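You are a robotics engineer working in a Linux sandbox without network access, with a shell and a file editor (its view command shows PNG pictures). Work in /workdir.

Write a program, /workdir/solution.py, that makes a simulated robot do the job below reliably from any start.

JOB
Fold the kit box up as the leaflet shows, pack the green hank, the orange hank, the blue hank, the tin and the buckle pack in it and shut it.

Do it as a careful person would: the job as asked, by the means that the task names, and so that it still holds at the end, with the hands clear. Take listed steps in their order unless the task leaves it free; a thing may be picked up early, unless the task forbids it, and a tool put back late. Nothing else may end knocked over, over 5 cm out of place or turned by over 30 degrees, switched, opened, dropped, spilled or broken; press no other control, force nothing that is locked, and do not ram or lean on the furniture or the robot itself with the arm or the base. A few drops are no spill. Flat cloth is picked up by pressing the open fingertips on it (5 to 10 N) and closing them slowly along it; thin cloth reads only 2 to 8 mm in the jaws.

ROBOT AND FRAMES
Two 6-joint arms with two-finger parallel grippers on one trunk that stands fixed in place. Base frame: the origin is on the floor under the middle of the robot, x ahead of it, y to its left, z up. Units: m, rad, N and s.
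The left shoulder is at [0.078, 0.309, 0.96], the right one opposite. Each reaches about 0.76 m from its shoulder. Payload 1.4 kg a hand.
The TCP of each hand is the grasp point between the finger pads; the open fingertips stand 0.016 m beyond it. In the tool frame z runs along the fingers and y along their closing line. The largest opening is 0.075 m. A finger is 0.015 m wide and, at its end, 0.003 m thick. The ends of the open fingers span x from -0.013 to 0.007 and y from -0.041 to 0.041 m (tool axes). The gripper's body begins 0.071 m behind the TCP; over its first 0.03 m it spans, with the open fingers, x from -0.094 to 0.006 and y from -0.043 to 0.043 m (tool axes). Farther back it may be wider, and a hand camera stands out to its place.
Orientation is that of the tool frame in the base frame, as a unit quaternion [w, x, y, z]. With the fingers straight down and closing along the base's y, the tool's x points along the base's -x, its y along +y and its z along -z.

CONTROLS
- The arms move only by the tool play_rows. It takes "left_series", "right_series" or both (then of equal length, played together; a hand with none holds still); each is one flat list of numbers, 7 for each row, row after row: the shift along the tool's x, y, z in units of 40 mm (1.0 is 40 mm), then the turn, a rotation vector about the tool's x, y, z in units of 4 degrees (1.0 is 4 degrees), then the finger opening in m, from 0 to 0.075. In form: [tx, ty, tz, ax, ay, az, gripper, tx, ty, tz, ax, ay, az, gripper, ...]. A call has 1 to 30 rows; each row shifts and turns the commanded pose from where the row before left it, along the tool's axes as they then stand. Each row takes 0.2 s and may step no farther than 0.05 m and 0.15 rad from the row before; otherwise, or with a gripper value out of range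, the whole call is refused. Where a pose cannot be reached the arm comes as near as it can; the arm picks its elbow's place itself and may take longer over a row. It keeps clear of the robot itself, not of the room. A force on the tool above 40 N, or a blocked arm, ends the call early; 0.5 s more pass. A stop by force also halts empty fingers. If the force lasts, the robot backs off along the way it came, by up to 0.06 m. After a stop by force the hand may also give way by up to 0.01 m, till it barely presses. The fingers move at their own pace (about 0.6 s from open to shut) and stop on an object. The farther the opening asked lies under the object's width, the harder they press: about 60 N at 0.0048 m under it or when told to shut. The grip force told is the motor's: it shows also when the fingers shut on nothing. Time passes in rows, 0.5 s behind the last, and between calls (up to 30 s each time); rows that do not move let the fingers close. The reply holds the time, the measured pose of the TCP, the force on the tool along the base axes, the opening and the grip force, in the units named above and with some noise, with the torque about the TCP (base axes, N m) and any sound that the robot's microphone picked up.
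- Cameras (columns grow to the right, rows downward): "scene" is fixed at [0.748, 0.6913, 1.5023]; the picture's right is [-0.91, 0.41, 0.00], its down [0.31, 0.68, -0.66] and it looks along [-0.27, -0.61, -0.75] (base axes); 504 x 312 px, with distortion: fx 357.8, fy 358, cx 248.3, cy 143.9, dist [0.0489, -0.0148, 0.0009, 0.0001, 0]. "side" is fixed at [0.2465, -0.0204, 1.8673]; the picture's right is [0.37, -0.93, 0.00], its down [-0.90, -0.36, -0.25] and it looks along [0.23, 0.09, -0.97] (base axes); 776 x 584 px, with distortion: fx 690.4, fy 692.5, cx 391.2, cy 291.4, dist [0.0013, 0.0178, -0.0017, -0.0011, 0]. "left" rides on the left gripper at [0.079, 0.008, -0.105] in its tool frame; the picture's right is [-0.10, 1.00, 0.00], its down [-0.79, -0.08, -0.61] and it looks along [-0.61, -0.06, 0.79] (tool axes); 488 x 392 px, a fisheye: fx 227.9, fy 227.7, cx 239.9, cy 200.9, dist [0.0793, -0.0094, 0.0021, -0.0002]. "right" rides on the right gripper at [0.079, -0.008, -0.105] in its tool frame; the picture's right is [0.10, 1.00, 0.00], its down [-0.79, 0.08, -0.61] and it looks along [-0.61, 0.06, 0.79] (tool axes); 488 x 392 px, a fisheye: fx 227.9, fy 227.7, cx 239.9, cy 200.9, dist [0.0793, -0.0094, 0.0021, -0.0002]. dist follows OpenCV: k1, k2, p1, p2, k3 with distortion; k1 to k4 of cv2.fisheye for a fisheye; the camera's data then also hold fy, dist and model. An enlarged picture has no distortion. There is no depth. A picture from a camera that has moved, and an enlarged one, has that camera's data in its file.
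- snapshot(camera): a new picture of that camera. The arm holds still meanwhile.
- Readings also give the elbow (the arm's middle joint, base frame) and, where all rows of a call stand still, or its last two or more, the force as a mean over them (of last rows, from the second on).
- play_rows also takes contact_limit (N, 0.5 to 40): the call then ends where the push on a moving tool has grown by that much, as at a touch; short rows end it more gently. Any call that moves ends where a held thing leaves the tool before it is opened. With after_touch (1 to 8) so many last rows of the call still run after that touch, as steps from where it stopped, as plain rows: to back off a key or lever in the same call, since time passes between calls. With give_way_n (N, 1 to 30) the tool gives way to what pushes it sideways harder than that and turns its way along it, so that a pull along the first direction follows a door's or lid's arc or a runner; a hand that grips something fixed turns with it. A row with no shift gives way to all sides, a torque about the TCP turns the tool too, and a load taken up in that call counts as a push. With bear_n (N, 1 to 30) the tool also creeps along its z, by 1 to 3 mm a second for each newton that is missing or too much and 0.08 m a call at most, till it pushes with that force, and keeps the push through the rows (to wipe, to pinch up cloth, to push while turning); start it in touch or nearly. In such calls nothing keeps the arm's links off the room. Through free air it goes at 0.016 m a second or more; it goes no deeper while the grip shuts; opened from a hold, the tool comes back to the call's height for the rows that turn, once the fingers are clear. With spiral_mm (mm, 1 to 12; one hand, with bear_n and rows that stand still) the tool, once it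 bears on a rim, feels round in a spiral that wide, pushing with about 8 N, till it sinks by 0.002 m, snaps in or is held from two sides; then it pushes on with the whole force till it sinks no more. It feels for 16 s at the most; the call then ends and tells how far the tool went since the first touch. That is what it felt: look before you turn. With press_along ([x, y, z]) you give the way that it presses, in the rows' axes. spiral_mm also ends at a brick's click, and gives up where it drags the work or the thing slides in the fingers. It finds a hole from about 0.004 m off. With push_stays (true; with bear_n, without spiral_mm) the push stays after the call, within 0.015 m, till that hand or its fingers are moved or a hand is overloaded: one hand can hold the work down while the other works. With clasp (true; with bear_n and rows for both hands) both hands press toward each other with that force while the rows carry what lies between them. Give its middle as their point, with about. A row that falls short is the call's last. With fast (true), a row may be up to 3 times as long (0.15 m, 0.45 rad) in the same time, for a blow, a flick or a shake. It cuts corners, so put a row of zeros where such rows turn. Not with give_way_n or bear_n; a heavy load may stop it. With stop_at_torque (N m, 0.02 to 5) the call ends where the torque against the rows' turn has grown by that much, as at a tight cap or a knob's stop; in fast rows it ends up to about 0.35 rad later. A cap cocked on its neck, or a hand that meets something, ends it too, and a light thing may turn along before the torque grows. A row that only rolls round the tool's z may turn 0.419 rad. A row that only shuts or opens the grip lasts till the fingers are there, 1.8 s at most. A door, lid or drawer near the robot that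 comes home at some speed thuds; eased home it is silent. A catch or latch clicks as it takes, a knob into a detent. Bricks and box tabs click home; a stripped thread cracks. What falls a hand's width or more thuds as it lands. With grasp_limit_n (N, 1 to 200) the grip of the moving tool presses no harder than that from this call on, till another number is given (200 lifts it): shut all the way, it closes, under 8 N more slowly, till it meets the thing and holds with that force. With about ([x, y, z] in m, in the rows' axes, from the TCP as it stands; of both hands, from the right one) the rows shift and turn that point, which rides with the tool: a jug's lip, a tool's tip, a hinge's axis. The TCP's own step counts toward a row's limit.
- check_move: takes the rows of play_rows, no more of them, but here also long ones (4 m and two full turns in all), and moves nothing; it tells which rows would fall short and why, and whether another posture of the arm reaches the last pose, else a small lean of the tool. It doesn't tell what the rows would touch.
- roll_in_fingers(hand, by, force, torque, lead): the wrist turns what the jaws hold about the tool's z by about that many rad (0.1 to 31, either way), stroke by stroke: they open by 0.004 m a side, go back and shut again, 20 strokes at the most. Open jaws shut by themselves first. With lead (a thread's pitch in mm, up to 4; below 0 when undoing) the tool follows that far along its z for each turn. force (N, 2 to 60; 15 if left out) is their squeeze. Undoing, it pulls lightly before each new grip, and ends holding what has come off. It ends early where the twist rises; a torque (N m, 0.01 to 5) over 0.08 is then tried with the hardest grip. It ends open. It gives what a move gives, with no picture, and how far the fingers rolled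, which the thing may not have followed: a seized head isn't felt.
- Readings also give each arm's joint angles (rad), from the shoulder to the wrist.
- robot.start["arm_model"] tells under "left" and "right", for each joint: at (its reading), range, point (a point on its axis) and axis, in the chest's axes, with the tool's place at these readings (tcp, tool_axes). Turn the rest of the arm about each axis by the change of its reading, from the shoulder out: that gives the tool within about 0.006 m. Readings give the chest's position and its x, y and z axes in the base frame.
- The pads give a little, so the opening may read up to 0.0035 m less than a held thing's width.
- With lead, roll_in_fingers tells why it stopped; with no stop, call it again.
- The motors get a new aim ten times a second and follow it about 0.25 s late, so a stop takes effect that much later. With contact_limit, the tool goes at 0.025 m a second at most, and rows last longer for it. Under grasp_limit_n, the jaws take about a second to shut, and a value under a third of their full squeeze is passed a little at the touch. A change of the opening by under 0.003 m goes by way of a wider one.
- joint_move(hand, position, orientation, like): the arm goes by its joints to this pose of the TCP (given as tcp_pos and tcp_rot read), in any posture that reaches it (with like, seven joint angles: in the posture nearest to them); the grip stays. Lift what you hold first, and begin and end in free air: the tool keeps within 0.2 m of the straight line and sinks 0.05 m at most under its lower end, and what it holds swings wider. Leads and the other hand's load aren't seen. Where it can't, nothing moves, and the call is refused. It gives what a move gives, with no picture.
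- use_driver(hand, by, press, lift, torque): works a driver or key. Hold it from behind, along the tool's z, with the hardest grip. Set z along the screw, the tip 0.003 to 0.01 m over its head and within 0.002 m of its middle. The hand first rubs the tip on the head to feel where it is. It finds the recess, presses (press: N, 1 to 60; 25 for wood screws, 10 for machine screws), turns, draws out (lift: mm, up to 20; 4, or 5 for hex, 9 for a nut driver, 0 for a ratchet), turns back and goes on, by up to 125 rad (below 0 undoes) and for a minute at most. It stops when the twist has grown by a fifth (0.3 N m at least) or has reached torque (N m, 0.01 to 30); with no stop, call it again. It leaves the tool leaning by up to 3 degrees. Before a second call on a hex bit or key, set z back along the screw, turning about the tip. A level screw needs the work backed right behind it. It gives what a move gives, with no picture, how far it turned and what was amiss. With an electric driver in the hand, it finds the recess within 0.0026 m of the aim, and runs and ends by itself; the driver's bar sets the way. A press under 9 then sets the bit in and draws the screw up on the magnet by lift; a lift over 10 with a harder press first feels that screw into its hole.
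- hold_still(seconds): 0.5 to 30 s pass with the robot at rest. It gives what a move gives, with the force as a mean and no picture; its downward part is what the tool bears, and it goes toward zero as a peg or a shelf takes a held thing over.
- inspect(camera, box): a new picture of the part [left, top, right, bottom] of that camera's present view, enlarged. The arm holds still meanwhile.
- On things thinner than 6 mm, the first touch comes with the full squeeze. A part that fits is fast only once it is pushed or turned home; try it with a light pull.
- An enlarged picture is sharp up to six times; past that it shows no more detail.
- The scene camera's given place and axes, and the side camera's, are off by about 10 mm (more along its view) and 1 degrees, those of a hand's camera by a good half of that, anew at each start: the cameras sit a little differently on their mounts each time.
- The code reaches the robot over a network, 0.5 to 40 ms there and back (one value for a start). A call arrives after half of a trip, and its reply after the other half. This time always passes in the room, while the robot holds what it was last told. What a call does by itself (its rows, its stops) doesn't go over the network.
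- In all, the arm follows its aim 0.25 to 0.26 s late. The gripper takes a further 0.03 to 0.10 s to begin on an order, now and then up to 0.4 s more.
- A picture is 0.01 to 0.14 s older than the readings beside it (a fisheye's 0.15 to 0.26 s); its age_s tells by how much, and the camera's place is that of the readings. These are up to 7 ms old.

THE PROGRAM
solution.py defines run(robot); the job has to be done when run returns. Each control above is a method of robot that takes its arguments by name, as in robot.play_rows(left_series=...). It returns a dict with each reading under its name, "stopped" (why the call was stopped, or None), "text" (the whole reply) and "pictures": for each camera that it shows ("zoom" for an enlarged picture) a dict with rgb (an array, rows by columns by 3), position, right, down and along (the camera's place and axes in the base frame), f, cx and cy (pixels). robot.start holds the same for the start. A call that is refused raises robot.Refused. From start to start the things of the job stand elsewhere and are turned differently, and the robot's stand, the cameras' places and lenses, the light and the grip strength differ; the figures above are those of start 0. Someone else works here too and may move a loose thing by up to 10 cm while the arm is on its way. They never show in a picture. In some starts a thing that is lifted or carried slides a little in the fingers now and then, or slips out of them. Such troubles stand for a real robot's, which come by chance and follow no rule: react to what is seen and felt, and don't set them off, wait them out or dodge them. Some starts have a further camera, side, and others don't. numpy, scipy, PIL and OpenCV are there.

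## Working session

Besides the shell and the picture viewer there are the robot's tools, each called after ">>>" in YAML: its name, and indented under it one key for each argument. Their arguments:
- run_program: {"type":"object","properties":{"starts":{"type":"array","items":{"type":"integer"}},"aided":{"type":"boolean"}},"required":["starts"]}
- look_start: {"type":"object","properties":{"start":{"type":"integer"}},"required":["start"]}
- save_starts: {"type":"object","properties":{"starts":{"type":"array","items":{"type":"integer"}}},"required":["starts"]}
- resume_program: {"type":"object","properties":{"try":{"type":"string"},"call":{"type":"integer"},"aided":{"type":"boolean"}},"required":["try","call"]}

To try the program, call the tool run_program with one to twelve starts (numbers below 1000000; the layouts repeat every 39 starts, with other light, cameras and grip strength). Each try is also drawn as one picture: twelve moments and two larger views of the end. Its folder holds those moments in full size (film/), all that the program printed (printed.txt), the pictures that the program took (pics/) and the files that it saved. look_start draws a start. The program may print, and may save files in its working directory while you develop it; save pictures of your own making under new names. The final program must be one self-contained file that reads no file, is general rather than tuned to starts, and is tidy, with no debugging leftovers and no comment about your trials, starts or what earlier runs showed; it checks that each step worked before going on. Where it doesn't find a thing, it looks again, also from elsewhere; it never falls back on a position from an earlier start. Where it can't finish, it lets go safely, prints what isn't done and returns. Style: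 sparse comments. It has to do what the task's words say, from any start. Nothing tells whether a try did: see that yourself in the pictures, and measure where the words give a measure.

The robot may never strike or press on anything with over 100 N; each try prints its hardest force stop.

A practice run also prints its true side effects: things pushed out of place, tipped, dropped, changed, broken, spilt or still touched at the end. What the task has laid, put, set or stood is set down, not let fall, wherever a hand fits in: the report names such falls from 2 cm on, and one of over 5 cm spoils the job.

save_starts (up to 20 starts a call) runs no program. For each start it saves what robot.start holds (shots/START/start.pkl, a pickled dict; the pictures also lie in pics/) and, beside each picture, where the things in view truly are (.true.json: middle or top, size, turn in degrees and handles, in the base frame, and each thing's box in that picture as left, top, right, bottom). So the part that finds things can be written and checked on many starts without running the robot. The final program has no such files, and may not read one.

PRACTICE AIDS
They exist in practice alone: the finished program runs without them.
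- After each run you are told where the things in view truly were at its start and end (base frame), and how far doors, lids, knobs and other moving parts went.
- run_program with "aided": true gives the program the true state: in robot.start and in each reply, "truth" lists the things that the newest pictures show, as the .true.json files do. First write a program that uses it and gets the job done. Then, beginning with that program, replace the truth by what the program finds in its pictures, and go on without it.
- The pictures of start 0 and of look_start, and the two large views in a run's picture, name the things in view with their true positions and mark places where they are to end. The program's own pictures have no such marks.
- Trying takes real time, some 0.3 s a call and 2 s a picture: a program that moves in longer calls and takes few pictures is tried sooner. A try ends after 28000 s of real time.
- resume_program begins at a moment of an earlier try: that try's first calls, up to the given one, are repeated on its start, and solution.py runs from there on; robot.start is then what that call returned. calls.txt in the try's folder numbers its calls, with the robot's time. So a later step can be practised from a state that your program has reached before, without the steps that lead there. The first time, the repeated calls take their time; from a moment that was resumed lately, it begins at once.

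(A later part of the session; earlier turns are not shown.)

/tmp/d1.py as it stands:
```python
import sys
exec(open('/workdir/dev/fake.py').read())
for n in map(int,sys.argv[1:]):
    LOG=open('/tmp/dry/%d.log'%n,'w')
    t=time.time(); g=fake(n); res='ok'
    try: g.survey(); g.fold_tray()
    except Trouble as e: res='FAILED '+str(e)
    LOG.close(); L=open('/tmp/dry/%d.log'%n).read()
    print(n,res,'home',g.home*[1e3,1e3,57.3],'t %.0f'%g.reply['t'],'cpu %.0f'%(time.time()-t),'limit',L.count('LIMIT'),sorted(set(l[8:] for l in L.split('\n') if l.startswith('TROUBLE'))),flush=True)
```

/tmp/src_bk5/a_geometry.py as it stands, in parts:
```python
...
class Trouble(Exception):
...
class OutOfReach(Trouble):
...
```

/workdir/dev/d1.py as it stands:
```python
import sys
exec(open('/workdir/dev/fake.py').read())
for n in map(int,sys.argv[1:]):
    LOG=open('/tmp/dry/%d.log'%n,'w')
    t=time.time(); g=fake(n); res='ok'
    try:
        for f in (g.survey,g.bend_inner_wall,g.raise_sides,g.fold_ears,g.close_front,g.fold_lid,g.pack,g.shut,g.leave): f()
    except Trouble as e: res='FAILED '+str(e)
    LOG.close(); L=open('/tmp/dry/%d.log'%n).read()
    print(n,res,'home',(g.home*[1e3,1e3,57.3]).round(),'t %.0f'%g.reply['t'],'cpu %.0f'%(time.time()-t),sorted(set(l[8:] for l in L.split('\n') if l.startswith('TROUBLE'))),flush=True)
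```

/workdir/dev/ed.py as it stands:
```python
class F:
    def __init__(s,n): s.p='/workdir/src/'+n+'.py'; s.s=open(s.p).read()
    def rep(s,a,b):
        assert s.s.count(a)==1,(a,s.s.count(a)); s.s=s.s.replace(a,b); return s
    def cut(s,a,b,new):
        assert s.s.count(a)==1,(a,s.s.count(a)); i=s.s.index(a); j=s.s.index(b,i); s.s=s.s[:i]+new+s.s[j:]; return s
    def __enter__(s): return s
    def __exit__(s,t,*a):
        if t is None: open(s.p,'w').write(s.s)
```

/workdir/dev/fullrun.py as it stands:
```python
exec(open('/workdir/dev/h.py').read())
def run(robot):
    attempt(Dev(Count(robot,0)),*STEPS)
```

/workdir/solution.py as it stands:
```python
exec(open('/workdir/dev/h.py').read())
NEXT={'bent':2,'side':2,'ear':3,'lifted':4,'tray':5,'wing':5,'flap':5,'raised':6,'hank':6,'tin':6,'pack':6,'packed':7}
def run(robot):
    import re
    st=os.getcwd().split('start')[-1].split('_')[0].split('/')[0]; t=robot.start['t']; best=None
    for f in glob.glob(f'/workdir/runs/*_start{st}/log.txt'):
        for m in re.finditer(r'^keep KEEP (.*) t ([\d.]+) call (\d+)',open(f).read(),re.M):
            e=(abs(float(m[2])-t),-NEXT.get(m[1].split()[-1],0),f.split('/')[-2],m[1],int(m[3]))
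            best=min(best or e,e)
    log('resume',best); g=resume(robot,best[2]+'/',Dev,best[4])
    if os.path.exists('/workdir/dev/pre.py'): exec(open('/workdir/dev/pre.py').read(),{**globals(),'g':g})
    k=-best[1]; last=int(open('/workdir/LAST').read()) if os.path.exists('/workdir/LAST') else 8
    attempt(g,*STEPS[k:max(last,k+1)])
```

```bash
cd /workdir; python3 - <<'E'
import sys; sys.path.insert(0,'/workdir/dev')
from ed import F
with F('a_geometry') as f:
    f.cut('class Trouble(Exception):','class OutOfReach','''class Trouble(Exception):
    """A step went wrong."""


class Stopped(Trouble):
    """The robot ended a move early."""


class Lost(Trouble):
    """The pictures do not bear out the box's model."""


class Moved(Trouble):
    """Something is not where the plan had it."""


class Barred(Trouble):
    """The robot is in its own way."""


''')
    f.rep('''class OutOfReach(Trouble):
    pass''','''class OutOfReach(Trouble):
    """No plan is in reach while the box stands where it does."""''')
with F('d_rig') as f:
    f.rep('raise Moved("the robot is in its own way")','raise Barred("the robot is in its own way")')
with F('g_job') as f:
    f.rep('''            except Moved:
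                continue
''','''            except Moved:
                continue
            except Barred as why:
                log("TROUBLE", what, why)
''')
E
grep -h " pinch L\| pinch R" runs/089*/log.txt runs/09[0-2]*/log.txt | sed -E "s/stops so far[^{]*//" | cut -c1-230 | sed -E "s/'(left|right) [a-z ]*': -?[0-9]+,? ?//g" | cut -c1-170; for n in 1 6; do (python3 dev/d1.py $n > /tmp/d1_$n.txt 2>&1 &) ; done; sleep 45; tail -n 3 /tmp/d1_1.txt /tmp/d1_6.txt | cut -c1-300
```

```text
398 pinch R tip -55 -77 31 | miss 0 -1 -7 | F -2 -0 7 | w 9.1 g 40 {'wall top': 51, 'inner wall': 125, 'front wall': 91, } [(0.
397 pinch R tip -42 -77 35 | miss -0 -1 -11 | F 0 1 8 | w 8.9 g 51 {'wall top': 48, 'inner wall': 126, 'front wall': 91, } [(0.
453 pinch R tip -55 -73 54 | miss -0 -5 -30 | F -2 -1 20 | w 0.0 g 38 {'wall top': 75, 'inner wall': 68, 'front wall': 87, } [(0.418
488 pinch R tip -54 -33 45 | miss -1 -45 -21 | F -3 4 12 | w 0.0 g 42 {'inner wall': 73, 'wall top': 36, 'front wall': 88, } [(0.42,
503 pinch R tip -60 -89 37 | miss 5 11 -13 | F -6 -6 16 | w 53.3 g 46 {'inner wall': 89, 'wall top': 36, 'front wall': 45, } [(0.42
518 pinch R tip -56 -100 22 | miss 1 22 2 | F -2 -7 5 | w 54.5 g 54 {'inner wall': 102, 'front wall': 25, 'wall top': 60, } [(0.421
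532 pinch R tip -55 -75 20 | miss -0 -3 4 | F -3 -1 1 | w 0.0 g 42 {'inner wall': 76, 'front wall': 22, 'wall top': 41, } [(0.421, 
547 pinch R tip -68 -79 16 | miss 13 1 8 | F -2 -1 2 | w 0.0 g 42 {'inner wall': 84, 'front wall': 13, 'wall top': 44, } [(0.421, -
339 pinch L tip 59 -80 35 | miss -4 2 -11 | F 2 -2 10 | w 8.5 g 52 {'wall top': 62, 'inner wall': 118, 'front wall': 90, } [(0.418,
381 pinch L tip 52 -62 22 | miss 3 -16 2 | F 2 1 0 | w 0.0 g 45 {'inner wall': 107, 'front wall': 88, 'wall top': 49, } [(0.41
395 pinch L tip 53 -79 25 | miss 2 1 -1 | F 4 -2 5 | w 8.5 g 54 {'inner wall': 117, 'front wall': 90, 'wall top': 62, } [(0.41
418 pinch R tip -57 -77 37 | miss 2 -1 -13 | F -1 -1 10 | w 9.8 g 54 {'wall top': 40, 'inner wall': 129, 'front wall': 91, } [(0.41,
461 pinch R tip -54 -65 50 | miss -1 -13 -26 | F -3 -8 12 | w 48.8 g 58 {'inner wall': 122, 'back wall': 4, 'wall top': -6, 'front wall': 76, 'right
474 pinch R tip -54 -78 24 | miss -1 -0 0 | F -1 1 4 | w 8.5 g 43 {'inner wall': 124, 'front wall': 91, 'wall top': 54, } [(0.411, -
504 pinch R tip -60 -66 37 | miss 5 -12 -13 | F -6 -9 11 | w 48.9 g 59 {'back wall': 2, 'inner wall': 122, 'wall top': -3, 'front wall': 78, 'right 
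519 pinch R tip -67 -79 26 | miss 1 1 -2 | F -3 1 5 | w 8.1 g 49 {'inner wall': 123, 'wall top': 56, 'front wall': 91, } [(0.415, -0
418 pinch R tip -55 -77 34 | miss 0 -1 -10 | F -3 -0 8 | w 9.7 g 49 {'wall top': 44, 'inner wall': 128, 'front wall': 91, } [(0.411,
345 pinch R tip -56 -78 29 | miss 1 -0 -5 | F -1 -1 7 | w 8.9 g 49 {'wall top': 51, 'inner wall': 125, 'front wall': 91, } [(0.41, -
375 pinch R tip -56 -76 32 | miss 1 -2 -8 | F -3 -0 9 | w 10.1 g 43 {'wall top': 45, 'inner wall': 127, 'front wall': 91, } [(0.427,
379 pinch L tip 56 -75 34 | miss -1 -3 -10 | F 1 -5 10 | w 14.2 g 54 {'wall top': 89, 'inner wall': 74, 'front wall': 89, } [(0.401
426 pinch L tip 57 -66 34 | miss -2 -12 -10 | F 3 -5 8 | w 49.8 g 58 {'inner wall': 119, 'front wall': 78, } [(0.402, 0.05, -171.0
439 pinch L tip 57 -79 32 | miss -2 1 -8 | F 2 -5 8 | w 53.0 g 58 {'inner wall': 106, 'wall top': 14, 'front wall': 65, } [(0.403,
453 pinch L tip 54 -79 24 | miss 1 1 -0 | F 1 -2 5 | w 8.1 g 57 {'inner wall': 122, 'front wall': 90, 'wall top': 58, } [(0.403, 0.
363 pinch L tip 56 -73 37 | miss -1 -5 -13 | F 2 -3 12 | w 13.9 g 56 {'wall top': 99, 'front wall': 90, 'inner wall': 58, } [(0.374
394 pinch L tip 59 -68 39 | miss -4 -10 -15 | F 3 -4 13 | w 52.0 g 59 {'inner wall': 112, 'wall top': 3, 'front wall': 75, } [(0.37
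430 pinch L tip 56 -70 38 | miss -1 -8 -14 | F 1 -3 10 | w 53.0 g 59 {'inner wall': 110, 'wall top': 8, 'front wall': 69, } [(0.37
444 pinch L tip 55 -78 28 | miss 0 0 -4 | F 4 -0 6 | w 8.7 g 57 {'wall top': 70, 'inner wall': 110, 'front wall': 90, } [(0.37
==> /tmp/d1_1.txt <==
1 ok home [415. -20.   3.] t 515 cpu 21 []

==> /tmp/d1_6.txt <==
6 ok home [390.  40. 171.] t 534 cpu 29 ['raise the right wing no way to reach the right wing']
```

```bash
cd /workdir; cp dev/fullrun.py solution.py; rm -f dev/pre.py LAST
```

```text
(no output)
```

>>> run_program:
  starts: [2,13,26,8]
  aided: true

```text
start 2: the program ran to its end; ended at 911 s after 606 calls; force stops 0; side effects: none; picture: runs/096_start2/film.png
truly, at the start (base frame, m): kit box middle [0.495, -0.026, 0.741], turned -14.0 degrees; green hank middle [0.427, -0.333, 0.75], turned 19.0 degrees; kit box inside top [0.495, -0.024, 0.743], turned -14.0 degrees; orange hank middle [0.522, -0.46, 0.75], turned -41.0 degrees; blue hank middle [0.376, 0.381, 0.75], turned -94.0 degrees; tin middle [0.422, -0.49, 0.749], turned 75.0 degrees; buckle pack middle [0.451, 0.366, 0.749], turned 130.0 degrees; kit box left back ear middle [0.397, 0.11, 0.741], turned to 0.0 degrees (shut 90.0, open 0.0); kit box left front ear middle [0.344, -0.099, 0.741], turned to -0.0 degrees (shut 90.0, open 0.0); kit box left side middle [0.37, 0.006, 0.741], turned to 0.0 degrees (shut 90.0, open 0.0); kit box inner wall middle [0.454, -0.188, 0.741], turned to -0.0 degrees (shut 90.0, open 0.0); kit box wall top middle [0.461, -0.16, 0.741], turned to -0.0 degrees (shut 90.0, open 0.0); kit box front wall middle [0.468, -0.131, 0.741], turned to -0.0 degrees (shut 90.0, open 0.0); kit box left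 lid wing middle [0.433, 0.211, 0.741], turned to 0.0 degrees (shut 90.0, open 0.0); kit box back wall middle [0.521, 0.079, 0.741], turned to -0.0 degrees (shut 90.0, open 0.0); kit box lid middle [0.546, 0.179, 0.741], turned to 0.0 degrees (shut 90.0, open 0.0)
truly, at the end (base frame, m): kit box middle [0.412, -0.019, 0.741], turned 1.0 degrees; green hank middle [0.333, -0.019, 0.753], turned 92.0 degrees; kit box inside top [0.412, -0.017, 0.743], turned 1.0 degrees; orange hank middle [0.382, -0.023, 0.753], turned 91.0 degrees; blue hank middle [0.422, -0.018, 0.753], turned 87.0 degrees; tin middle [0.471, -0.043, 0.752], turned -83.0 degrees; buckle pack middle [0.473, 0.011, 0.752], turned 92.0 degrees; cord end fuser plug middle [0.38, 0.553, 0.83], turned 180.0 degrees; kit box wall top middle [0.414, -0.097, 0.795], turned to 83.5 degrees (shut 90.0, open 0.0); kit box left front ear middle [0.342, -0.099, 0.768], turned to 89.6 degrees (shut 90.0, open 0.0); kit box front wall middle [0.414, -0.101, 0.768], turned to 89.5 degrees (shut 90.0, open 0.0); kit box inner wall middle [0.414, -0.094, 0.769], turned to 96.2 degrees (shut 90.0, open 0.0); kit box lid flap middle [0.414, -0.089, 0.766], turned to 84.4 degrees (shut 90.0, open 0.0); kit box left back ear middle [0.339, 0.058, 0.768], turned to 89.6 degrees (shut 90.0, open 0.0); kit box back wall middle [0.41, 0.064, 0.768], turned to 87.8 degrees (shut 90.0, open 0.0); kit box left side middle [0.311, -0.021, 0.768], turned to 90.4 degrees (shut 90.0, open 0.0)
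truly, parts that move: kit box left back ear turns from 90 (shut) to 0 (open) degrees: 0 at the start, -76.5 to 172 on the way, 89.6 at the end; kit box left front ear turns from 90 (shut) to 0 (open) degrees: -0 at the start, -76.2 to 172 on the way, 89.6 at the end; kit box left side turns from 90 (shut) to 0 (open) degrees: 0 at the start, 0 to 161.9 on the way, 90.4 at the end; kit box inner wall turns from 90 (shut) to 0 (open) degrees: -0 at the start, -0 to 129.7 on the way, 96.2 at the end; kit box wall top turns from 90 (shut) to 0 (open) degrees: -0 at the start, -0 to 86.4 on the way, 83.5 at the end; kit box front wall turns from 90 (shut) to 0 (open) degrees: -0 at the start, -1.9 to 90.9 on the way, 89.5 at the end; kit box left lid wing turns from 90 (shut) to 0 (open) degrees: 0 at the start, 0 to 172 on the way, 91.7 at the end; kit box back wall turns from 90 (shut) to 0 (open) degrees: -0 at the start, -0.3 to 90.6 on the way, 87.8 at the end

start 13: the program ran to its end; ended at 1067 s after 985 calls; force stops 2, the hardest at 40 N; side effects: bead tin was dropped, not set down; tin was let fall 7 cm into its place; picture: runs/096_start13/film.png
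truly, at the start (base frame, m): kit box middle [0.393, 0.072, 0.741], turned -176.0 degrees; green hank middle [0.344, -0.452, 0.75], turned -86.0 degrees; kit box inside top [0.393, 0.07, 0.743], turned -176.0 degrees; orange hank middle [0.494, -0.316, 0.75], turned 73.0 degrees; blue hank middle [0.436, 0.305, 0.75], turned -164.0 degrees; tin middle [0.463, -0.431, 0.749], turned 58.0 degrees; buckle pack middle [0.484, 0.381, 0.749], turned 26.0 degrees; kit box right lid wing middle [0.291, -0.15, 0.741], turned to 0.0 degrees (shut 90.0, open 0.0); kit box lid flap middle [0.415, -0.237, 0.741], turned to 0.0 degrees (shut 90.0, open 0.0); kit box lid middle [0.408, -0.139, 0.741], turned to 0.0 degrees (shut 90.0, open 0.0); kit box right side middle [0.265, 0.063, 0.741], turned to 0.0 degrees (shut 90.0, open 0.0); kit box right front ear middle [0.258, 0.17, 0.741], turned to -0.0 degrees (shut 90.0, open 0.0); kit box right back ear middle [0.273, -0.044, 0.741], turned to 0.0 degrees (shut 90.0, open 0.0); kit box back wall middle [0.401, -0.036, 0.741], turned to -0.0 degrees (shut 90.0, open 0.0); kit box left lid wing middle [0.526, -0.134, 0.741], turned to 0.0 degrees (shut 90.0, open 0.0); kit box front wall middle [0.385, 0.18, 0.741], turned to -0.0 degrees (shut 90.0, open 0.0)
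truly, at the end (base frame, m): kit box middle [0.398, 0.074, 0.741], turned -179.0 degrees; green hank middle [0.419, 0.071, 0.753], turned 90.0 degrees; kit box inside top [0.398, 0.072, 0.743], turned -179.0 degrees; orange hank middle [0.391, 0.076, 0.753], turned 90.0 degrees; blue hank middle [0.465, 0.068, 0.753], turned 91.0 degrees; tin middle [0.321, 0.078, 0.76], turned 163.0 degrees; buckle pack middle [0.339, 0.034, 0.752], turned -79.0 degrees; kit box lid flap middle [0.401, -0.21, 0.826], turned to 57.2 degrees (shut 90.0, open 0.0); kit box wall top middle [0.397, 0.152, 0.795], turned to 83.9 degrees (shut 90.0, open 0.0); kit box right lid wing middle [0.303, -0.129, 0.802], turned to 90.4 degrees (shut 90.0, open 0.0); kit box front wall middle [0.397, 0.156, 0.768], turned to 89.5 degrees (shut 90.0, open 0.0); kit box inner wall middle [0.398, 0.149, 0.769], turned to 95.3 degrees (shut 90.0, open 0.0); kit box lid middle [0.4, -0.131, 0.782], turned to -1.6 degrees (shut 90.0, open 0.0); cord end fuser plug middle [0.33, 0.553, 0.83], turned 180.0 degrees; kit box left lid wing middle [0.493, -0.127, 0.802], turned to 100.7 degrees (shut 90.0, open 0.0); kit box right side middle [0.296, 0.073, 0.768], turned to 88.8 degrees (shut 90.0, open 0.0)
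truly, parts that move: kit box right lid wing turns from 90 (shut) to 0 (open) degrees: 0 at the start, 0 to 172 on the way, 90.4 at the end; kit box lid flap turns from 90 (shut) to 0 (open) degrees: 0 at the start, 0 to 100.9 on the way, 57.2 at the end; kit box lid turns from 90 (shut) to 0 (open) degrees: 0 at the start, -9.6 to 1 on the way, -1.6 at the end; kit box right side turns from 90 (shut) to 0 (open) degrees: 0 at the start, 0 to 158.5 on the way, 88.8 at the end; kit box right front ear turns from 90 (shut) to 0 (open) degrees: -0 at the start, -69.7 to 172 on the way, 89.8 at the end; kit box right back ear turns from 90 (shut) to 0 (open) degrees: 0 at the start, -70.2 to 172 on the way, 93.9 at the end; kit box back wall turns from 90 (shut) to 0 (open) degrees: -0 at the start, -1.3 to 19 on the way, 19 at the end; kit box left lid wing turns from 90 (shut) to 0 (open) degrees: 0 at the start, 0 to 172 on the way, 100.7 at the end

start 26: the program ran to its end; ended at 615 s after 466 calls; force stops 0; side effects: none; picture: runs/096_start26/film.png
truly, at the start (base frame, m): kit box middle [0.31, 0.036, 0.741], turned 9.0 degrees; green hank middle [0.34, -0.294, 0.75], turned -68.0 degrees; kit box inside top [0.31, 0.038, 0.743], turned 9.0 degrees; orange hank middle [0.345, -0.393, 0.75], turned 166.0 degrees; blue hank middle [0.198, 0.424, 0.75], turned 52.0 degrees; tin middle [0.505, -0.218, 0.749], turned -161.0 degrees; buckle pack middle [0.336, 0.442, 0.749], turned -165.0 degrees; kit box inner wall middle [0.336, -0.129, 0.741], turned to -0.0 degrees (shut 90.0, open 0.0); kit box wall top middle [0.331, -0.1, 0.741], turned to -0.0 degrees (shut 90.0, open 0.0); kit box front wall middle [0.327, -0.071, 0.741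], turned to -0.0 degrees (shut 90.0, open 0.0); kit box left front ear middle [0.2, -0.09, 0.741], turned to -0.0 degrees (shut 90.0, open 0.0); cord end fuser plug middle [0.23, 0.653, 0.83], turned 180.0 degrees; kit box right front ear middle [0.453, -0.05, 0.741], turned to -0.0 degrees (shut 90.0, open 0.0); kit box lid flap middle [0.262, 0.342, 0.741], turned to 0.0 degrees (shut 90.0, open 0.0); kit box left side middle [0.183, 0.017, 0.741], turned to 0.0 degrees (shut 90.0, open 0.0); kit box right side middle [0.437, 0.056, 0.741], turned to 0.0 degrees (shut 90.0, open 0.0)
truly, at the end (base frame, m): kit box middle [0.407, -0.042, 0.742], turned 9.0 degrees; green hank middle [0.34, -0.294, 0.75], turned -68.0 degrees; kit box inside top [0.407, -0.04, 0.743], turned 9.0 degrees; orange hank middle [0.345, -0.393, 0.75], turned 166.0 degrees; blue hank middle [0.198, 0.424, 0.75], turned 52.0 degrees; tin middle [0.505, -0.218, 0.749], turned -161.0 degrees; buckle pack middle [0.336, 0.442, 0.749], turned -165.0 degrees; kit box lid flap middle [0.356, 0.264, 0.742], turned to 0.3 degrees (shut 90.0, open 0.0); kit box lid middle [0.373, 0.166, 0.741], turned to 0.0 degrees (shut 90.0, open 0.0); kit box wall top middle [0.42, -0.119, 0.795], turned to 85.8 degrees (shut 90.0, open 0.0); kit box left lid wing middle [0.257, 0.15, 0.748], turned to 17.5 degrees (shut 90.0, open 0.0); kit box front wall middle [0.421, -0.123, 0.768], turned to 89.5 degrees (shut 90.0, open 0.0); kit box inner wall middle [0.42, -0.116, 0.769], turned to 93.4 degrees (shut 90.0, open 0.0); kit box right lid wing middle [0.488, 0.189, 0.742], turned to 0.5 degrees (shut 90.0, open 0.0); kit box left side middle [0.307, -0.059, 0.768], turned to 90.1 degrees (shut 90.0,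 open 0.0); kit box back wall middle [0.39, 0.065, 0.742], turned to -0.0 degrees (shut 90.0, open 0.0)
truly, parts that move: kit box inner wall turns from 90 (shut) to 0 (open) degrees: -0 at the start, -0 to 125.9 on the way, 93.4 at the end; kit box wall top turns from 90 (shut) to 0 (open) degrees: -0 at the start, -0 to 86.5 on the way, 85.8 at the end; kit box front wall turns from 90 (shut) to 0 (open) degrees: -0 at the start, -2.3 to 91 on the way, 89.5 at the end; kit box left front ear turns from 90 (shut) to 0 (open) degrees: -0 at the start, -29.8 to 172 on the way, 89.6 at the end; kit box right front ear turns from 90 (shut) to 0 (open) degrees: -0 at the start, -71.1 to 172 on the way, 89.6 at the end; kit box lid flap turns from 90 (shut) to 0 (open) degrees: 0 at the start, 0 to 0.3 on the way, 0.3 at the end; kit box left side turns from 90 (shut) to 0 (open) degrees: 0 at the start, 0 to 148.8 on the way, 90.1 at the end; kit box right side turns from 90 (shut) to 0 (open) degrees: 0 at the start, 0 to 158.8 on the way, 91.1 at the end

start 8: the program ran to its end; ended at 997 s after 614 calls; force stops 2, the hardest at 40 N; side effects: none; picture: runs/096_start8/film.png
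truly, at the start (base frame, m): kit box middle [0.455, -0.059, 0.741], turned 10.0 degrees; green hank middle [0.45, -0.335, 0.75], turned 113.0 degrees; kit box inside top [0.455, -0.057, 0.743], turned 10.0 degrees; orange hank middle [0.349, -0.325, 0.75], turned -106.0 degrees; blue hank middle [0.462, 0.349, 0.75], turned 146.0 degrees; tin middle [0.576, -0.291, 0.749], turned -71.0 degrees; buckle pack middle [0.337, 0.418, 0.749], turned 157.0 degrees; kit box left front ear middle [0.347, -0.186, 0.741], turned to -0.0 degrees (shut 90.0, open 0.0); kit box left side middle [0.329, -0.08, 0.741], turned to 0.0 degrees (shut 90.0, open 0.0); kit box wall top middle [0.479, -0.195, 0.741], turned to -0.0 degrees (shut 90.0, open 0.0); kit box front wall middle [0.473, -0.165, 0.741], turned to -0.0 degrees (shut 90.0, open 0.0); kit box inner wall middle [0.483, -0.224, 0.741], turned to -0.0 degrees (shut 90.0, open 0.0); kit box left back ear middle [0.311, 0.026, 0.741], turned to 0.0 degrees (shut 90.0, open 0.0); kit box left lid wing middle [0.303, 0.133, 0.741], turned to 0.0 degrees (shut 90.0, open 0.0); kit box lid middle [0.419, 0.15, 0.741], turned to 0.0 degrees (shut 90.0, open 0.0); kit box back wall middle [0.437, 0.048, 0.741], turned to -0.0 degrees (shut 90.0, open 0.0)
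truly, at the end (base frame, m): kit box middle [0.404, -0.03, 0.741], turned 4.0 degrees; green hank middle [0.33, -0.046, 0.753], turned -87.0 degrees; kit box inside top [0.404, -0.029, 0.743], turned 4.0 degrees; orange hank middle [0.374, -0.039, 0.753], turned 95.0 degrees; blue hank middle [0.407, -0.031, 0.753], turned 87.0 degrees; tin middle [0.462, -0.053, 0.752], turned 24.0 degrees; buckle pack middle [0.457, 0.004, 0.752], turned 94.0 degrees; kit box lid flap middle [0.389, 0.166, 0.925], turned to 21.9 degrees (shut 90.0, open 0.0); kit box lid middle [0.392, 0.132, 0.834], turned to 37.8 degrees (shut 90.0, open 0.0); kit box left lid wing middle [0.297, 0.108, 0.846], turned to 90.9 degrees (shut 90.0, open 0.0); kit box right lid wing middle [0.486, 0.122, 0.846], turned to 99.8 degrees (shut 90.0, open 0.0); kit box wall top middle [0.41, -0.109, 0.795], turned to 84.9 degrees (shut 90.0, open 0.0); kit box left front ear middle [0.338, -0.114, 0.768], turned to 89.6 degrees (shut 90.0, open 0.0); kit box front wall middle [0.41, -0.112, 0.768], turned to 89.5 degrees (shut 90.0, open 0.0); kit box inner wall middle [0.409, -0.105, 0.769], turned to 94.3 degrees (shut 90.0, open 0.0); kit box back wall middle [0.396, 0.075, 0.753], turned to 26.5 degrees (shut 90.0, open 0.0)
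truly, parts that move: kit box left front ear turns from 90 (shut) to 0 (open) degrees: -0 at the start, -30.5 to 172 on the way, 89.6 at the end; kit box left side turns from 90 (shut) to 0 (open) degrees: 0 at the start, 0 to 149 on the way, 89.5 at the end; kit box wall top turns from 90 (shut) to 0 (open) degrees: -0 at the start, -6.6 to 88 on the way, 84.9 at the end; kit box front wall turns from 90 (shut) to 0 (open) degrees: -0 at the start, -2 to 91.9 on the way, 89.5 at the end; kit box inner wall turns from 90 (shut) to 0 (open) degrees: -0 at the start, -0.1 to 129 on the way, 94.3 at the end; kit box left back ear turns from 90 (shut) to 0 (open) degrees: 0 at the start, -30.9 to 172 on the way, 90.2 at the end; kit box left lid wing turns from 90 (shut) to 0 (open) degrees: 0 at the start, 0 to 172 on the way, 90.9 at the end; kit box lid turns from 90 (shut) to 0 (open) degrees: 0 at the start, -6.5 to 90.9 on the way, 37.8 at the end
```

```bash
cd /workdir; python3 dev/sm.py 096
```

```text
096_start13 bent[ssss]66#49 <stop@83  row 16 (left hand):  40 N > ls[Ssoo]136#90 <stop@145  row 8 (left hand):  40 N > rs[sso]195#125 lfe[tw]227#144 rfe[tw]253#160 lbe[tw]292#182 rbe[tw]326#203 lifte[L]348#214 tray[R]386#234 lw[sso]433#258 rw[ssso]495#289 flap[sso]538#313 raise[U]558#324 gh[p]587#341 oh[p]610#359 bh[p]632#375 tin[p]655#392 bp[p]676#407 <stop@692  row 6 (left hand): the held thing left the tool> <TROUBLE pack the things stopped in row 6 (left hand): the held thing left the tool; the commanded pose is now @701> <TROUBLE pack the things the tin was not found@701> <TROUBLE pack the things the tin was not found@701> <TROUBLE pack the things the tin was not found@701> <TROUBLE pack the things the tin was not found@701> <TROUBLE pack the things the tin was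 not found@701> <TROUBLE pack the things the tin was not found@701> <TROUBLE pack the things the tin was not found@701> <TROUBLE pack the things the tin was not found@701> <TROUBLE pack the things the tin was not found@701> <TROUBLE pack the things the tin was not found@701> <TROUBLE pack the things the tin was not found@701> <TROUBLE pack the things the tin was not found@701> <TROUBLE pack the things the tin was not found@701> <TROUBLE pack the things the tin was not found@701> <TROUBLE pack the things the tin was not found@701> <TROUBLE pack the things the tin was not found@701> <TROUBLE pack the things the tin was not found@701> <GAVE UP could not pack the things@701> p end 1067 

096_start2 bent[sssss]79#56 rs[Sssoo]158#103 ls[soo]214#138 lfe[tw]241#154 rfe[tw]266#170 lbe[tw]302#192 rbe[tw]332#211 lifte[L]355#222 tray[R]394#242 lw[Sso]442#269 rw[so]476#286 flap[sso]520#310 raise[SU]550#328 gh[p]575#345 oh[p]598#361 bh[p]622#377 <TROUBLE pack the things the box is not as expected@651> <TROUBLE pack the things the box is not as expected@696> bp[ppppppp]769#499 tin[p]795#516 gh[pp]853#568 packe[]856#572 <ALL DONE@906> SD end 911 

096_start26 <stop@61  row 6 (left hand): the arm was blocked (hand on something outside)> bent[ssssss]98#66 rs[Sssso]180#118 <stop@180 WHY ["left hand out of reach, approached as far as the arm can: row 2 > <stop@184 WHY ["left hand out of reach, approached as far as the arm can: row 5 > <TROUBLE raise the left side an arm fell short of its aim@184> <stop@184 WHY ["left hand out of reach, approached as far as the arm can: row 5 > ls[sSsso]267#177 lfe[tw]292#193 rfe[tw]322#212 lbe[tw]358#234 rbe[tw]382#250 lifte[oL]420#270 tray[R]458#290 <TROUBLE raise the left wing no way to reach the left wing@458> <TROUBLE raise the left wing the robot is in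 its own way@486> <stop@486 WHY ["left hand out of reach, approached as far as the arm can: row 9 > <TROUBLE raise the left wing an arm fell short of its aim@486> <TROUBLE raise the left wing the robot is in its own way@563> <TROUBLE raise the left wing the robot is in its own way@563> <TROUBLE raise the left wing the robot is in its own way@563> <TROUBLE raise the left wing the robot is in its own way@563> <stop@563 WHY ["left hand out of reach, approached as far as the arm can: row 10> <TROUBLE raise the left wing an arm fell short of its aim@563> <GAVE UP could not raise the left wing@563> SsssSs end 615 

096_start8 bent[ssss]67#49 <stop@97  row 13 (right hand):  40 N > rs[SSsssso]172#111 <stop@180  row 10 (right hand):  40 N > ls[sso]228#143 lfe[tw]254#159 rfe[tw]278#175 lbe[tw]316#197 rbe[tw]346#216 lifte[L]368#227 <stop@385  row 15 (right hand): the held thing left the tool> <stop@403  row 15 (right hand): the held thing left the tool> <stop@426  row 15 (right hand): the held thing left the tool> <stop@487  row 14 (right hand): the held thing left the tool> tray[RRRRRRRRR]543#330 lw[sssso]614#368 rw[ssso]673#399 flap[so]706#416 raise[U]726#427 gh[p]752#443 oh[p]778#459 bh[p]801#475 tin[p]822#489 bp[p]844#503 packe[]847#507 <TROUBLE shut the lid the box is not as expected@975> <GAVE UP could not shut the lid@975> DDSDDD end 997 
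```

View /workdir/runs/096_start2/film.png

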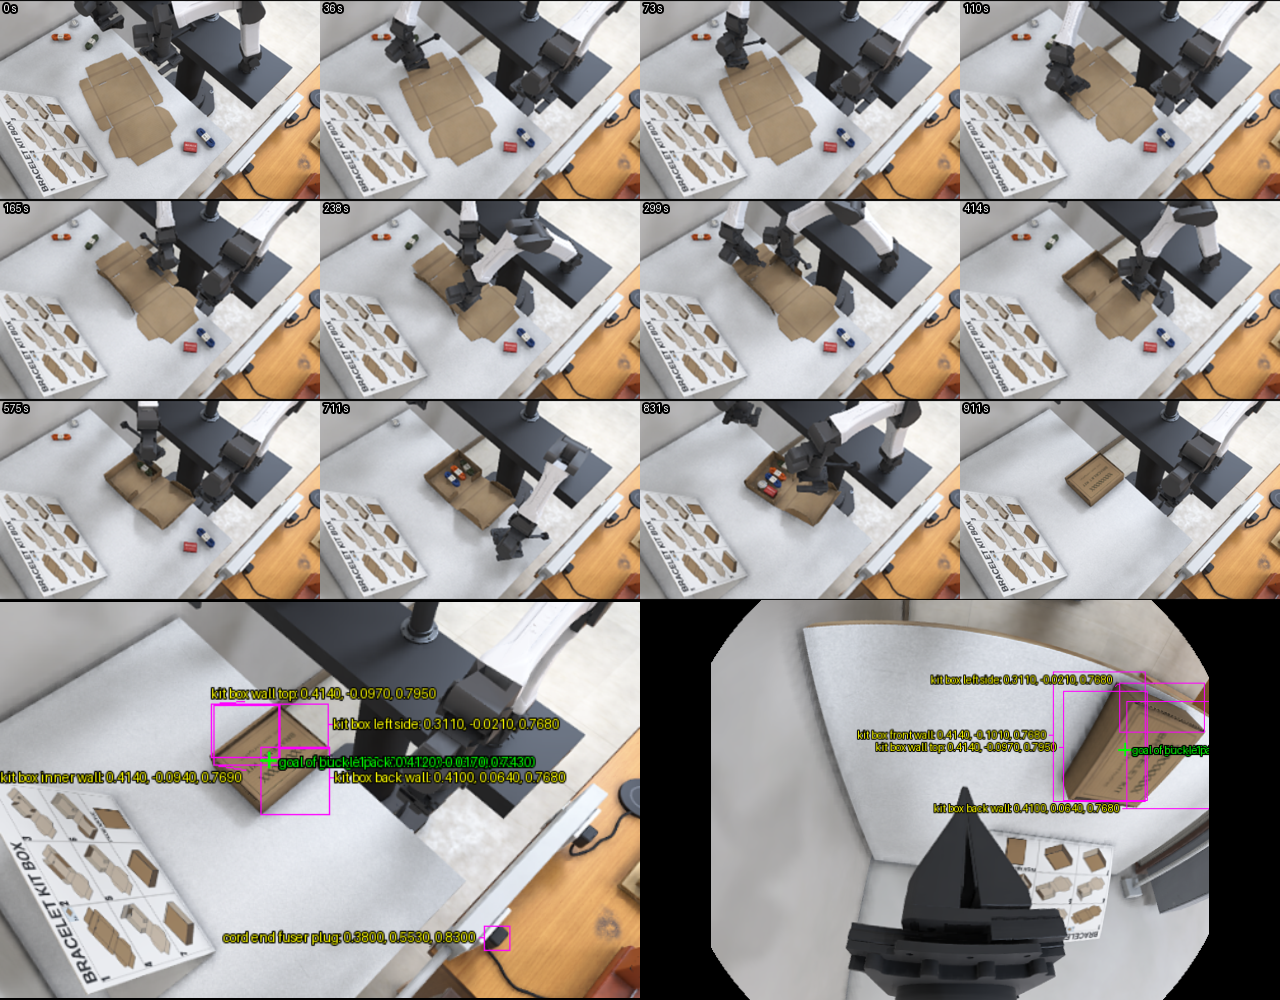

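```bash
cd /workdir; python3 dev/cl.py 096_start13/ 632 702 | cut -c1-220 | head -75
```

```text
/workdir/runs/096_start13/
632 KEEP blue hank L tip -66 -1 110 miss -0 1 4 F -1 0 -2 w 38.8 g 0 R tip 63 389 211 miss -3 -3 3 F -3 -1 2 w 38.7 g 0 {} @408,0.069,180,0
pack tin right 0.61 (150, -1, 15, 0, 0, 0) 0.31 ((60, -32), 90, -1, np.int64(15), 0)
spot tin 0.75 [ 0.442 -0.428] 0
642 grip R tip -49 493 1 miss -1 0 1 F 2 -2 4 w 38.5 g 19 {} @408,0.069,180,0
647 carried R tip 65 -34 92 miss -2 3 2 F -1 -0 2 w 38.5 g 19 {} @408,0.069,180,0
652 down R tip 63 -32 4 miss -3 0 -0 F 3 2 8 w 38.5 g 19 {} @408,0.069,180,0
655 KEEP tin L tip 68 -253 215 miss -3 0 -1 F -2 -0 2 w 38.8 g 0 R tip 60 -32 110 miss -0 0 4 F 0 -1 -2 w 51.7 g 0 {} @402,0.069,180,0
pack buckle pack left 0.62 (0, 1, -15, 0, 0, 0) 0.16 ((60, 29), 90, 1, np.int64(-15), 0)
spot buckle pack 0.96 [0.476 0.384] 27
663 grip L tip -75 -317 2 miss -2 -0 0 F 1 1 3 w 35.7 g 20 {} @402,0.069,180,0
668 carried L tip 55 28 92 miss -2 -0 2 F 3 -2 0 w 35.7 g 20 {} @402,0.069,180,0
673 down L tip 62 28 4 miss -2 1 -0 F 1 -1 6 w 35.7 g 20 {} @402,0.069,180,0
676 KEEP buckle pack L tip 58 30 112 miss 2 -1 2 F 0 1 -2 w 47.6 g 0 R tip 58 387 212 miss -3 -1 3 F -3 -1 0 w 51.7 g 0 {} @399,0.07,180,0
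 look 114 left 0.98 {flap=56 Lbe=101 Rw=91} [391 69 181]
spot green hank 1.04 [0.413 0.067] 90
in tray green hank [-22.  2. 13.] [14.434 46.629]
spot orange hank 1.05 [0.383 0.073] 90
in tray orange hank [ 8. -4. 13.] [14.434 46.629]
spot blue hank 0.97 [0.457 0.065] 93
in tray blue hank [-66.  5. 13.] [15.986 47.059]
spot buckle pack 0.98 [0.331 0.037] 87
in tray buckle pack [60. 31. 12.] [19.569 27.061]
spot tin 0.95 [0.327 0.117] 0
in tray tin [ 64. -49. 12.] [20.5 20.5]
spot green hank 0.93 [0.416 0.066] 90
in tray green hank [-24.  2. 13.] [14.154 46.546]
spot orange hank 0.98 [0.384 0.072] 90
in tray orange hank [ 8. -4. 13.] [14.154 46.546]
spot blue hank 0.9 [0.458 0.064] 93
in tray blue hank [-66.  4. 13.] [16.263 47.13 ]
spot buckle pack 0.96 [0.332 0.036] 93
in tray buckle pack [60. 32. 12.] [19.253 26.851]
spot tin 0.97 [0.328 0.116] 0
in tray tin [ 64. -48. 12.] [20.5 20.5]
pack tin left 1.57 (120, -1, -15, 0, 0, 0) 0.18 ((60, -32), 270, -1, np.int64(-15), 0)
spot tin 0.98 [0.328 0.116] 0
692 grip L tip 67 -55 9 miss -3 7 -4 F 6 -3 5 w 40.0 g 19 {} @399,0.069,-180,0
WHY ['', 'stopped in row 6 (left hand): the held thing left the tool; the commanded pose is now the measured one']
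701 down L tip 69 -53 14 miss -5 5 -9 F 3 -3 9 w 0.2 g 39 {} @399,0.069,-180,0
TROUBLE pack the things 
 look 116 right 0.97 {F=92 B=17 Lfe=87 Rs=88 Rbe=104} [389 74 181]
 look 117 right 0.95 {T=87 lid=1} [389 74 181]
spot tin 0.49 [0.314 0.084] 0
 look 118 right 0.99 {T=85} [389 74 181]
spot tin 0.51 [0.312 0.076] 0
TROUBLE pack the things the tin was not found
 look 119 right 0.97 {T=83 flap=58 Rbe=112} [389 74 181]
 look 120 right 0.95 {Rfe=87 Rbe=114} [389 74 181]
spot tin 0.48 [0.312 0.074] 0
 look 121 right 0.98 {T=80 Rfe=85} [389 74 181]
spot tin 0.51 [0.312 0.078] 0
TROUBLE pack the things the tin was not found
 look 122 right 0.97 {Lbe=103 Rbe=119} [389 74 181]
 look 123 right 0.95 {T=78} [389 74 181]
spot tin 0.48 [0.312 0.074] 0
 look 124 right 0.99 {T=75} [389 74 181]
spot tin 0.51 [0.312 0.078] 0
TROUBLE pack the things the tin was not found
 look 125 right 0.96 {Rbe=125} [390 74 181]
 look 126 right 0.93 {T=73 flap=60} [390 74 181]
spot tin 0.48 [0.312 0.074] 0
 look 127 right 0.96 {T=71} [389 74 181]
spot tin 0.51 [0.312 0.078] 0
TROUBLE pack the things the tin was not found
 look 128 right 0.97 {flap=57 Rbe=127} [389 74 181]
spot tin 0.51 [0.312 0.082] 0
 look 130 right 0.97 {T=67} [389 74 181]
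spot tin 0.52 [0.312 0.08 ] 0
TROUBLE pack the things the tin was not found
 look 131 right 0.97 {Rbe=131} [389 74 181]
spot tin 0.52 [0.312 0.08 ] 0
 look 133 right 0.98 {T=64} [389 74 181]
spot tin 0.53 [0.312 0.08 ] 0
TROUBLE pack the things the tin was not found
```

```bash
cd /workdir; python3 dev/cl.py 096_start2/ 622 911 | cut -c1-220 | grep -v "^in tray" | head -120
```

```text
/workdir/runs/096_start2/
622 KEEP blue hank L tip 14 -17 112 miss 0 -1 2 F 0 -0 -2 w 39.6 g 0 R tip -66 -284 215 miss -1 3 -0 F 3 0 -0 w 39.4 g 0 {} @407,-0.034,2,0
pack tin right 1.69 (90, -1, 28, 0, 0, 0) 0.19 ((60, -32), 270, -1, np.int64(28), 0)
spot tin 0.7 [ 0.406 -0.499] 0
633 grip R tip 5 -459 2 miss 0 -0 -0 F 2 1 2 w 40.1 g 20 {} @407,-0.034,2,0
 look 112 right 0.46 {} [400 -39 360]
651 down R tip 2 -458 1 miss 3 -1 1 F 1 -1 6 w 40.1 g 20 {} @407,-0.034,2,0
TROUBLE pack the things the box is not as expected
 look 113 right 0.86 {F=92 T=96 Ls=87 Lfe=85 Lbe=110 Lw=92 Rs=91 Rw=102} [402 -40 360]
 look 114 right 0.58 {} [402 -40 360]
spot tin 0.71 [ 0.394 -0.491] 0
pack tin right 1.74 (90, -1, 28, 0, 0, 0) 0.13 ((60, -32), 270, -1, np.int64(28), 0)
spot tin 0.68 [ 0.404 -0.499] 0
677 grip R tip -2 -459 2 miss 1 -0 0 F -4 2 2 w 40.2 g 19 {} @407,-0.034,2,0
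 look 115 right 0.41 {} [402 -40 360]
696 down R tip -5 -457 1 miss 4 -3 1 F -1 1 6 w 39.8 g 20 {} @407,-0.034,2,0
TROUBLE pack the things the box is not as expected
 look 116 right 0.87 {T=93 I=93 Ls=89 Lbe=112 Rfe=85} [402 -40 360]
pack buckle pack left 1.16 (0, -1, 15, 0, 15, 0) 0.14 ((60, 29), 90, -1, np.int64(15), 0)
spot buckle pack 0.95 [0.458 0.359] 132
718 grip L tip 58 398 2 miss 1 1 0 F 0 0 4 w 0.0 g 0 {} @407,-0.034,2,0
pack buckle pack left 1.11 (0, -1, 15, 0, 15, 0) 0.2 ((60, 29), 90, -1, np.int64(15), 0)
spot buckle pack 0.94 [0.382 0.355] 141
 look 117 right 0.60 {Lfe=83} [402 -40 360]
spot tin 0.72 [ 0.39 -0.491] 0
pack tin right 1.53 (120, -1, 40, 0, 0, 0) 0.37 ((60, -32), 270, -1, np.int64(40), 0)
spot tin 0.69 [ 0.388 -0.485] 0
741 grip R tip -16 -446 2 miss -0 1 -0 F -2 4 7 w 0.2 g 41 {} @407,-0.034,2,0
pack tin right 1.54 (30, 1, 0, 0, 0, -12) 0.31 ((60, -32), 90, 1, np.int64(0), 0)
spot tin 0.67 [ 0.392 -0.511] 0
pack buckle pack left 1.14 (0, -1, 15, 0, 0, 0) 0.22 ((60, 29), 90, -1, np.int64(15), 0)
spot buckle pack 0.95 [0.38 0.359] 141
756 grip L tip -21 398 1 miss 1 1 1 F 2 3 5 w 35.6 g 20 {} @407,-0.034,2,0
 look 118 left 0.69 {} [402 -40 360]
761 carried L tip 59 28 94 miss 1 2 0 F -7 5 -1 w 35.6 g 20 {} @407,-0.034,2,0
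767 down L tip 60 29 4 miss -0 0 0 F -2 2 6 w 35.6 g 20 {} @407,-0.034,2,0
769 KEEP buckle pack L tip 61 31 109 miss -1 -2 5 F -2 2 -2 w 47.5 g 0 R tip -71 -280 211 miss 2 0 4 F 1 -1 1 w 66.9 g 0 {} @41,-0.034,1,0
pack tin right 2.43 (90, -1, 40, 0, 0, -12) 0.43 ((60, -32), 270, -1, np.int64(40), 0)
spot tin 0.69 [ 0.41 -0.503] 0
779 grip R tip 2 -462 8 miss 3 -1 1 F -4 1 3 w 39.7 g 19 {} @41,-0.034,1,0
 look 120 right 0.52 {} [404 -40 360]
786 carried R tip 57 -34 89 miss 1 2 5 F -4 -2 -0 w 39.7 g 19 {} @41,-0.034,1,0
792 down R tip 59 -29 12 miss 1 -3 -8 F -4 -2 9 w 39.5 g 19 {} @41,-0.034,1,0
795 KEEP tin L tip -70 359 212 miss 1 1 2 F 1 -1 1 w 47.5 g 0 R tip 59 -31 112 miss 1 -1 2 F -0 1 -2 w 51.5 g 0 {} @413,-0.036,3,0
spot green hank 0.89 [ 0.327 -0.04 ] 81
spot orange hank 1.03 [ 0.377 -0.046] 93
spot blue hank 1.02 [ 0.415 -0.042] 87
spot buckle pack 0.88 [ 0.467 -0.012] 93
spot tin 0.95 [ 0.461 -0.064] 0
spot green hank 0.9 [ 0.33 -0.04] 81
spot orange hank 1.03 [ 0.378 -0.046] 93
spot blue hank 1.03 [ 0.416 -0.042] 87
spot buckle pack 0.88 [ 0.468 -0.022] 0
spot tin 0.94 [ 0.462 -0.064] 0
pack green hank right 1.61 (0, 1, 0, 0, 15, -12) 0.17 ((-66, 0), 90, 1, np.int64(0), 0)
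spot green hank 0.9 [ 0.33 -0.036] 84
812 grip R tip -81 5 6 miss 3 3 5 F -2 -2 0 w 35.2 g 20 {} @416,-0.034,3,0
 look 124 right 0.69 {B=46 Lfe=88 Rs=81 Rfe=88 Rw=96} [407 -59 362]
822 down R tip -83 21 6 miss 7 6 5 F -2 -3 5 w 32.4 g 20 {} @413,-0.027,11,0
 look 125 right 0.53 {B=21 Ls=86 Rs=90 Rw=92} [408 -34 370]
spot green hank 0.46 [ 0.324 -0.051] 99
pack green hank right 0.97 (0, 1, 0, 0, 0, -12) 0.1 ((-66, 0), 90, 1, np.int64(0), 0)
spot green hank 0.91 [ 0.324 -0.043] 99
842 grip R tip -87 5 6 miss 3 0 5 F -1 -1 1 w 33.1 g 20 {} @411,-0.028,11,0
 look 126 right 0.53 {T=87 I=100 Lfe=90} [412 -46 371]
845 carried R tip -73 15 87 miss 6 -1 7 F -4 -3 -2 w 33.1 g 20 {} @423,-0.028,12,14
850 down R tip -64 1 7 miss -2 -1 -3 F -1 -1 7 w 30.4 g 21 {} @44,-0.038,13,0
853 KEEP green hank L tip -5 376 213 miss -0 -2 2 F 3 -1 2 w 75.1 g 0 R tip -65 -1 111 miss -1 1 3 F 1 -0 -1 w 39.4 g 0 {} @437,-0.039,13,0
 look 128 right 0.59 {Ls=90 Rfe=90 Rw=113} [433 -49 372]
spot green hank 0.88 [ 0.353 -0.063] 102
spot orange hank 1.01 [ 0.403 -0.057] 102
spot blue hank 1.0 [ 0.441 -0.045] 96
spot buckle pack 0.88 [ 0.485 -0.009] 102
spot tin 0.95 [ 0.491 -0.061] 0
856 KEEP packed L tip -22 383 213 miss -0 -2 2 F 3 -1 1 w 75.1 g 0 R tip -9 4 142 miss 1 0 2 F -8 -4 -2 w 74.9 g 0 {} @437,-0.039,13,0
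slide right 0.29008253062318345 ('left side', 0, -1, 0) [ 0.41 -0.04  6.283]
 look 130 right 0.69 {T=84 I=103 Rbe=95 Rw=111} [433 -46 372]
866 slid R tip -121 32 30 miss 0 -0 3 F 6 4 -3 w 2.0 g 53 {} @414,-0.032,1,0
 look 131 right 0.81 {Lbe=114 Rs=88} [409 -39 360]
868 placed R tip -100 -2 85 miss -1 0 3 F -1 -0 -2 w 39.8 g 0 {} @414,-0.032,1,0
lid right 0.2 0 0.35 0
 look 132 left 0.99 {B=15 Lbe=117 Rw=101} [409 -38 360]
 look 133 right 0.76 {F=90} [409 -38 360]
878 hold L tip 0 336 113 miss 1 -1 4 F -3 -1 -1 w 0.0 g 38 R tip -2 -77 52 miss 2 -3 5 F -1 -2 19 w 0.2 g 40 {} @414,-0.032,1,0
884 pushed L tip 2 17 112 miss -2 8 -5 F 1 -0 4 w 0.0 g 38 R tip -2 -77 52 miss 2 -3 5 F 0 -2 18 w 0.2 g 40 {lid=48} @414,-0.032,1,0
888 lower 152 L tip 2 17 89 miss -2 8 -4 F 1 -1 3 w 0.0 g 39 R tip 0 -140 106 miss -0 -0 -1 F -0 -1 -2 w 0.2 g 40 {lid=62 B=91} @414,-0.032,1,0
 look 134 right 0.96 {B=91 lid=62 flap=55} [409 -38 360]
890 touch L tip 2 17 89 miss -2 8 -4 F 0 -0 5 w 0.0 g 38 R tip -1 -87 115 miss 1 0 -1 F -0 -0 3 w 0.2 g 40 {} @414,-0.032,1,0
891 in L tip 2 13 89 miss -2 11 -5 F 0 1 3 w 0.0 g 39 R tip -2 -64 89 miss 2 -3 4 F -3 -5 2 w 0.2 g 40 {flap=99 lid=67 B=88} @414,-0.033,1,0
893 down L tip -0 9 68 miss 1 10 3 F 1 1 4 w 0.0 g 38 R tip 1 -56 66 miss -1 -10 -3 F -3 -4 3 w 0.2 g 40 {lid=85 flap=92} @413,-0.019,1,0
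895 tucked 182 L tip -1 9 52 miss 1 8 10 F -2 2 5 w 0.0 g 39 R tip -2 -66 62 miss 2 -4 1 F 0 1 1 w 0.2 g 40 {lid=94 I=96 flap=86} @412,-0.019,1,0
898 pressed 183.2 L tip 1 12 51 miss -1 5 4 F 1 -1 10 w 0.0 g 38 R tip -1 -140 103 miss 1 -0 2 F 0 0 -3 w 0.2 g 40 {Rs=90} @412,-0.019,1,0
decide [(2.36), (2.26), (2.27)]
 look 135 right 0.78 {B=87 lid=91 flap=89 Lw=89 Rw=89} [409 -26 360]
906 done L tip -73 348 215 miss -2 -2 -1 F 4 -0 1 w 0.0 g 38 R tip 0 -152 103 miss 0 -0 2 F 1 0 -2 w 0.2 g 40 {flap=84} @412,-0.019,1,0
ALL DONE
911 end L tip -73 348 215 miss -1 -2 -0 F 2 -0 1 w 0.0 g 39 R tip -75 -294 214 miss 1 0 1 F 3 1 2 w 0.2 g 40 {Lbe=90} @412,-0.019,1,0
```

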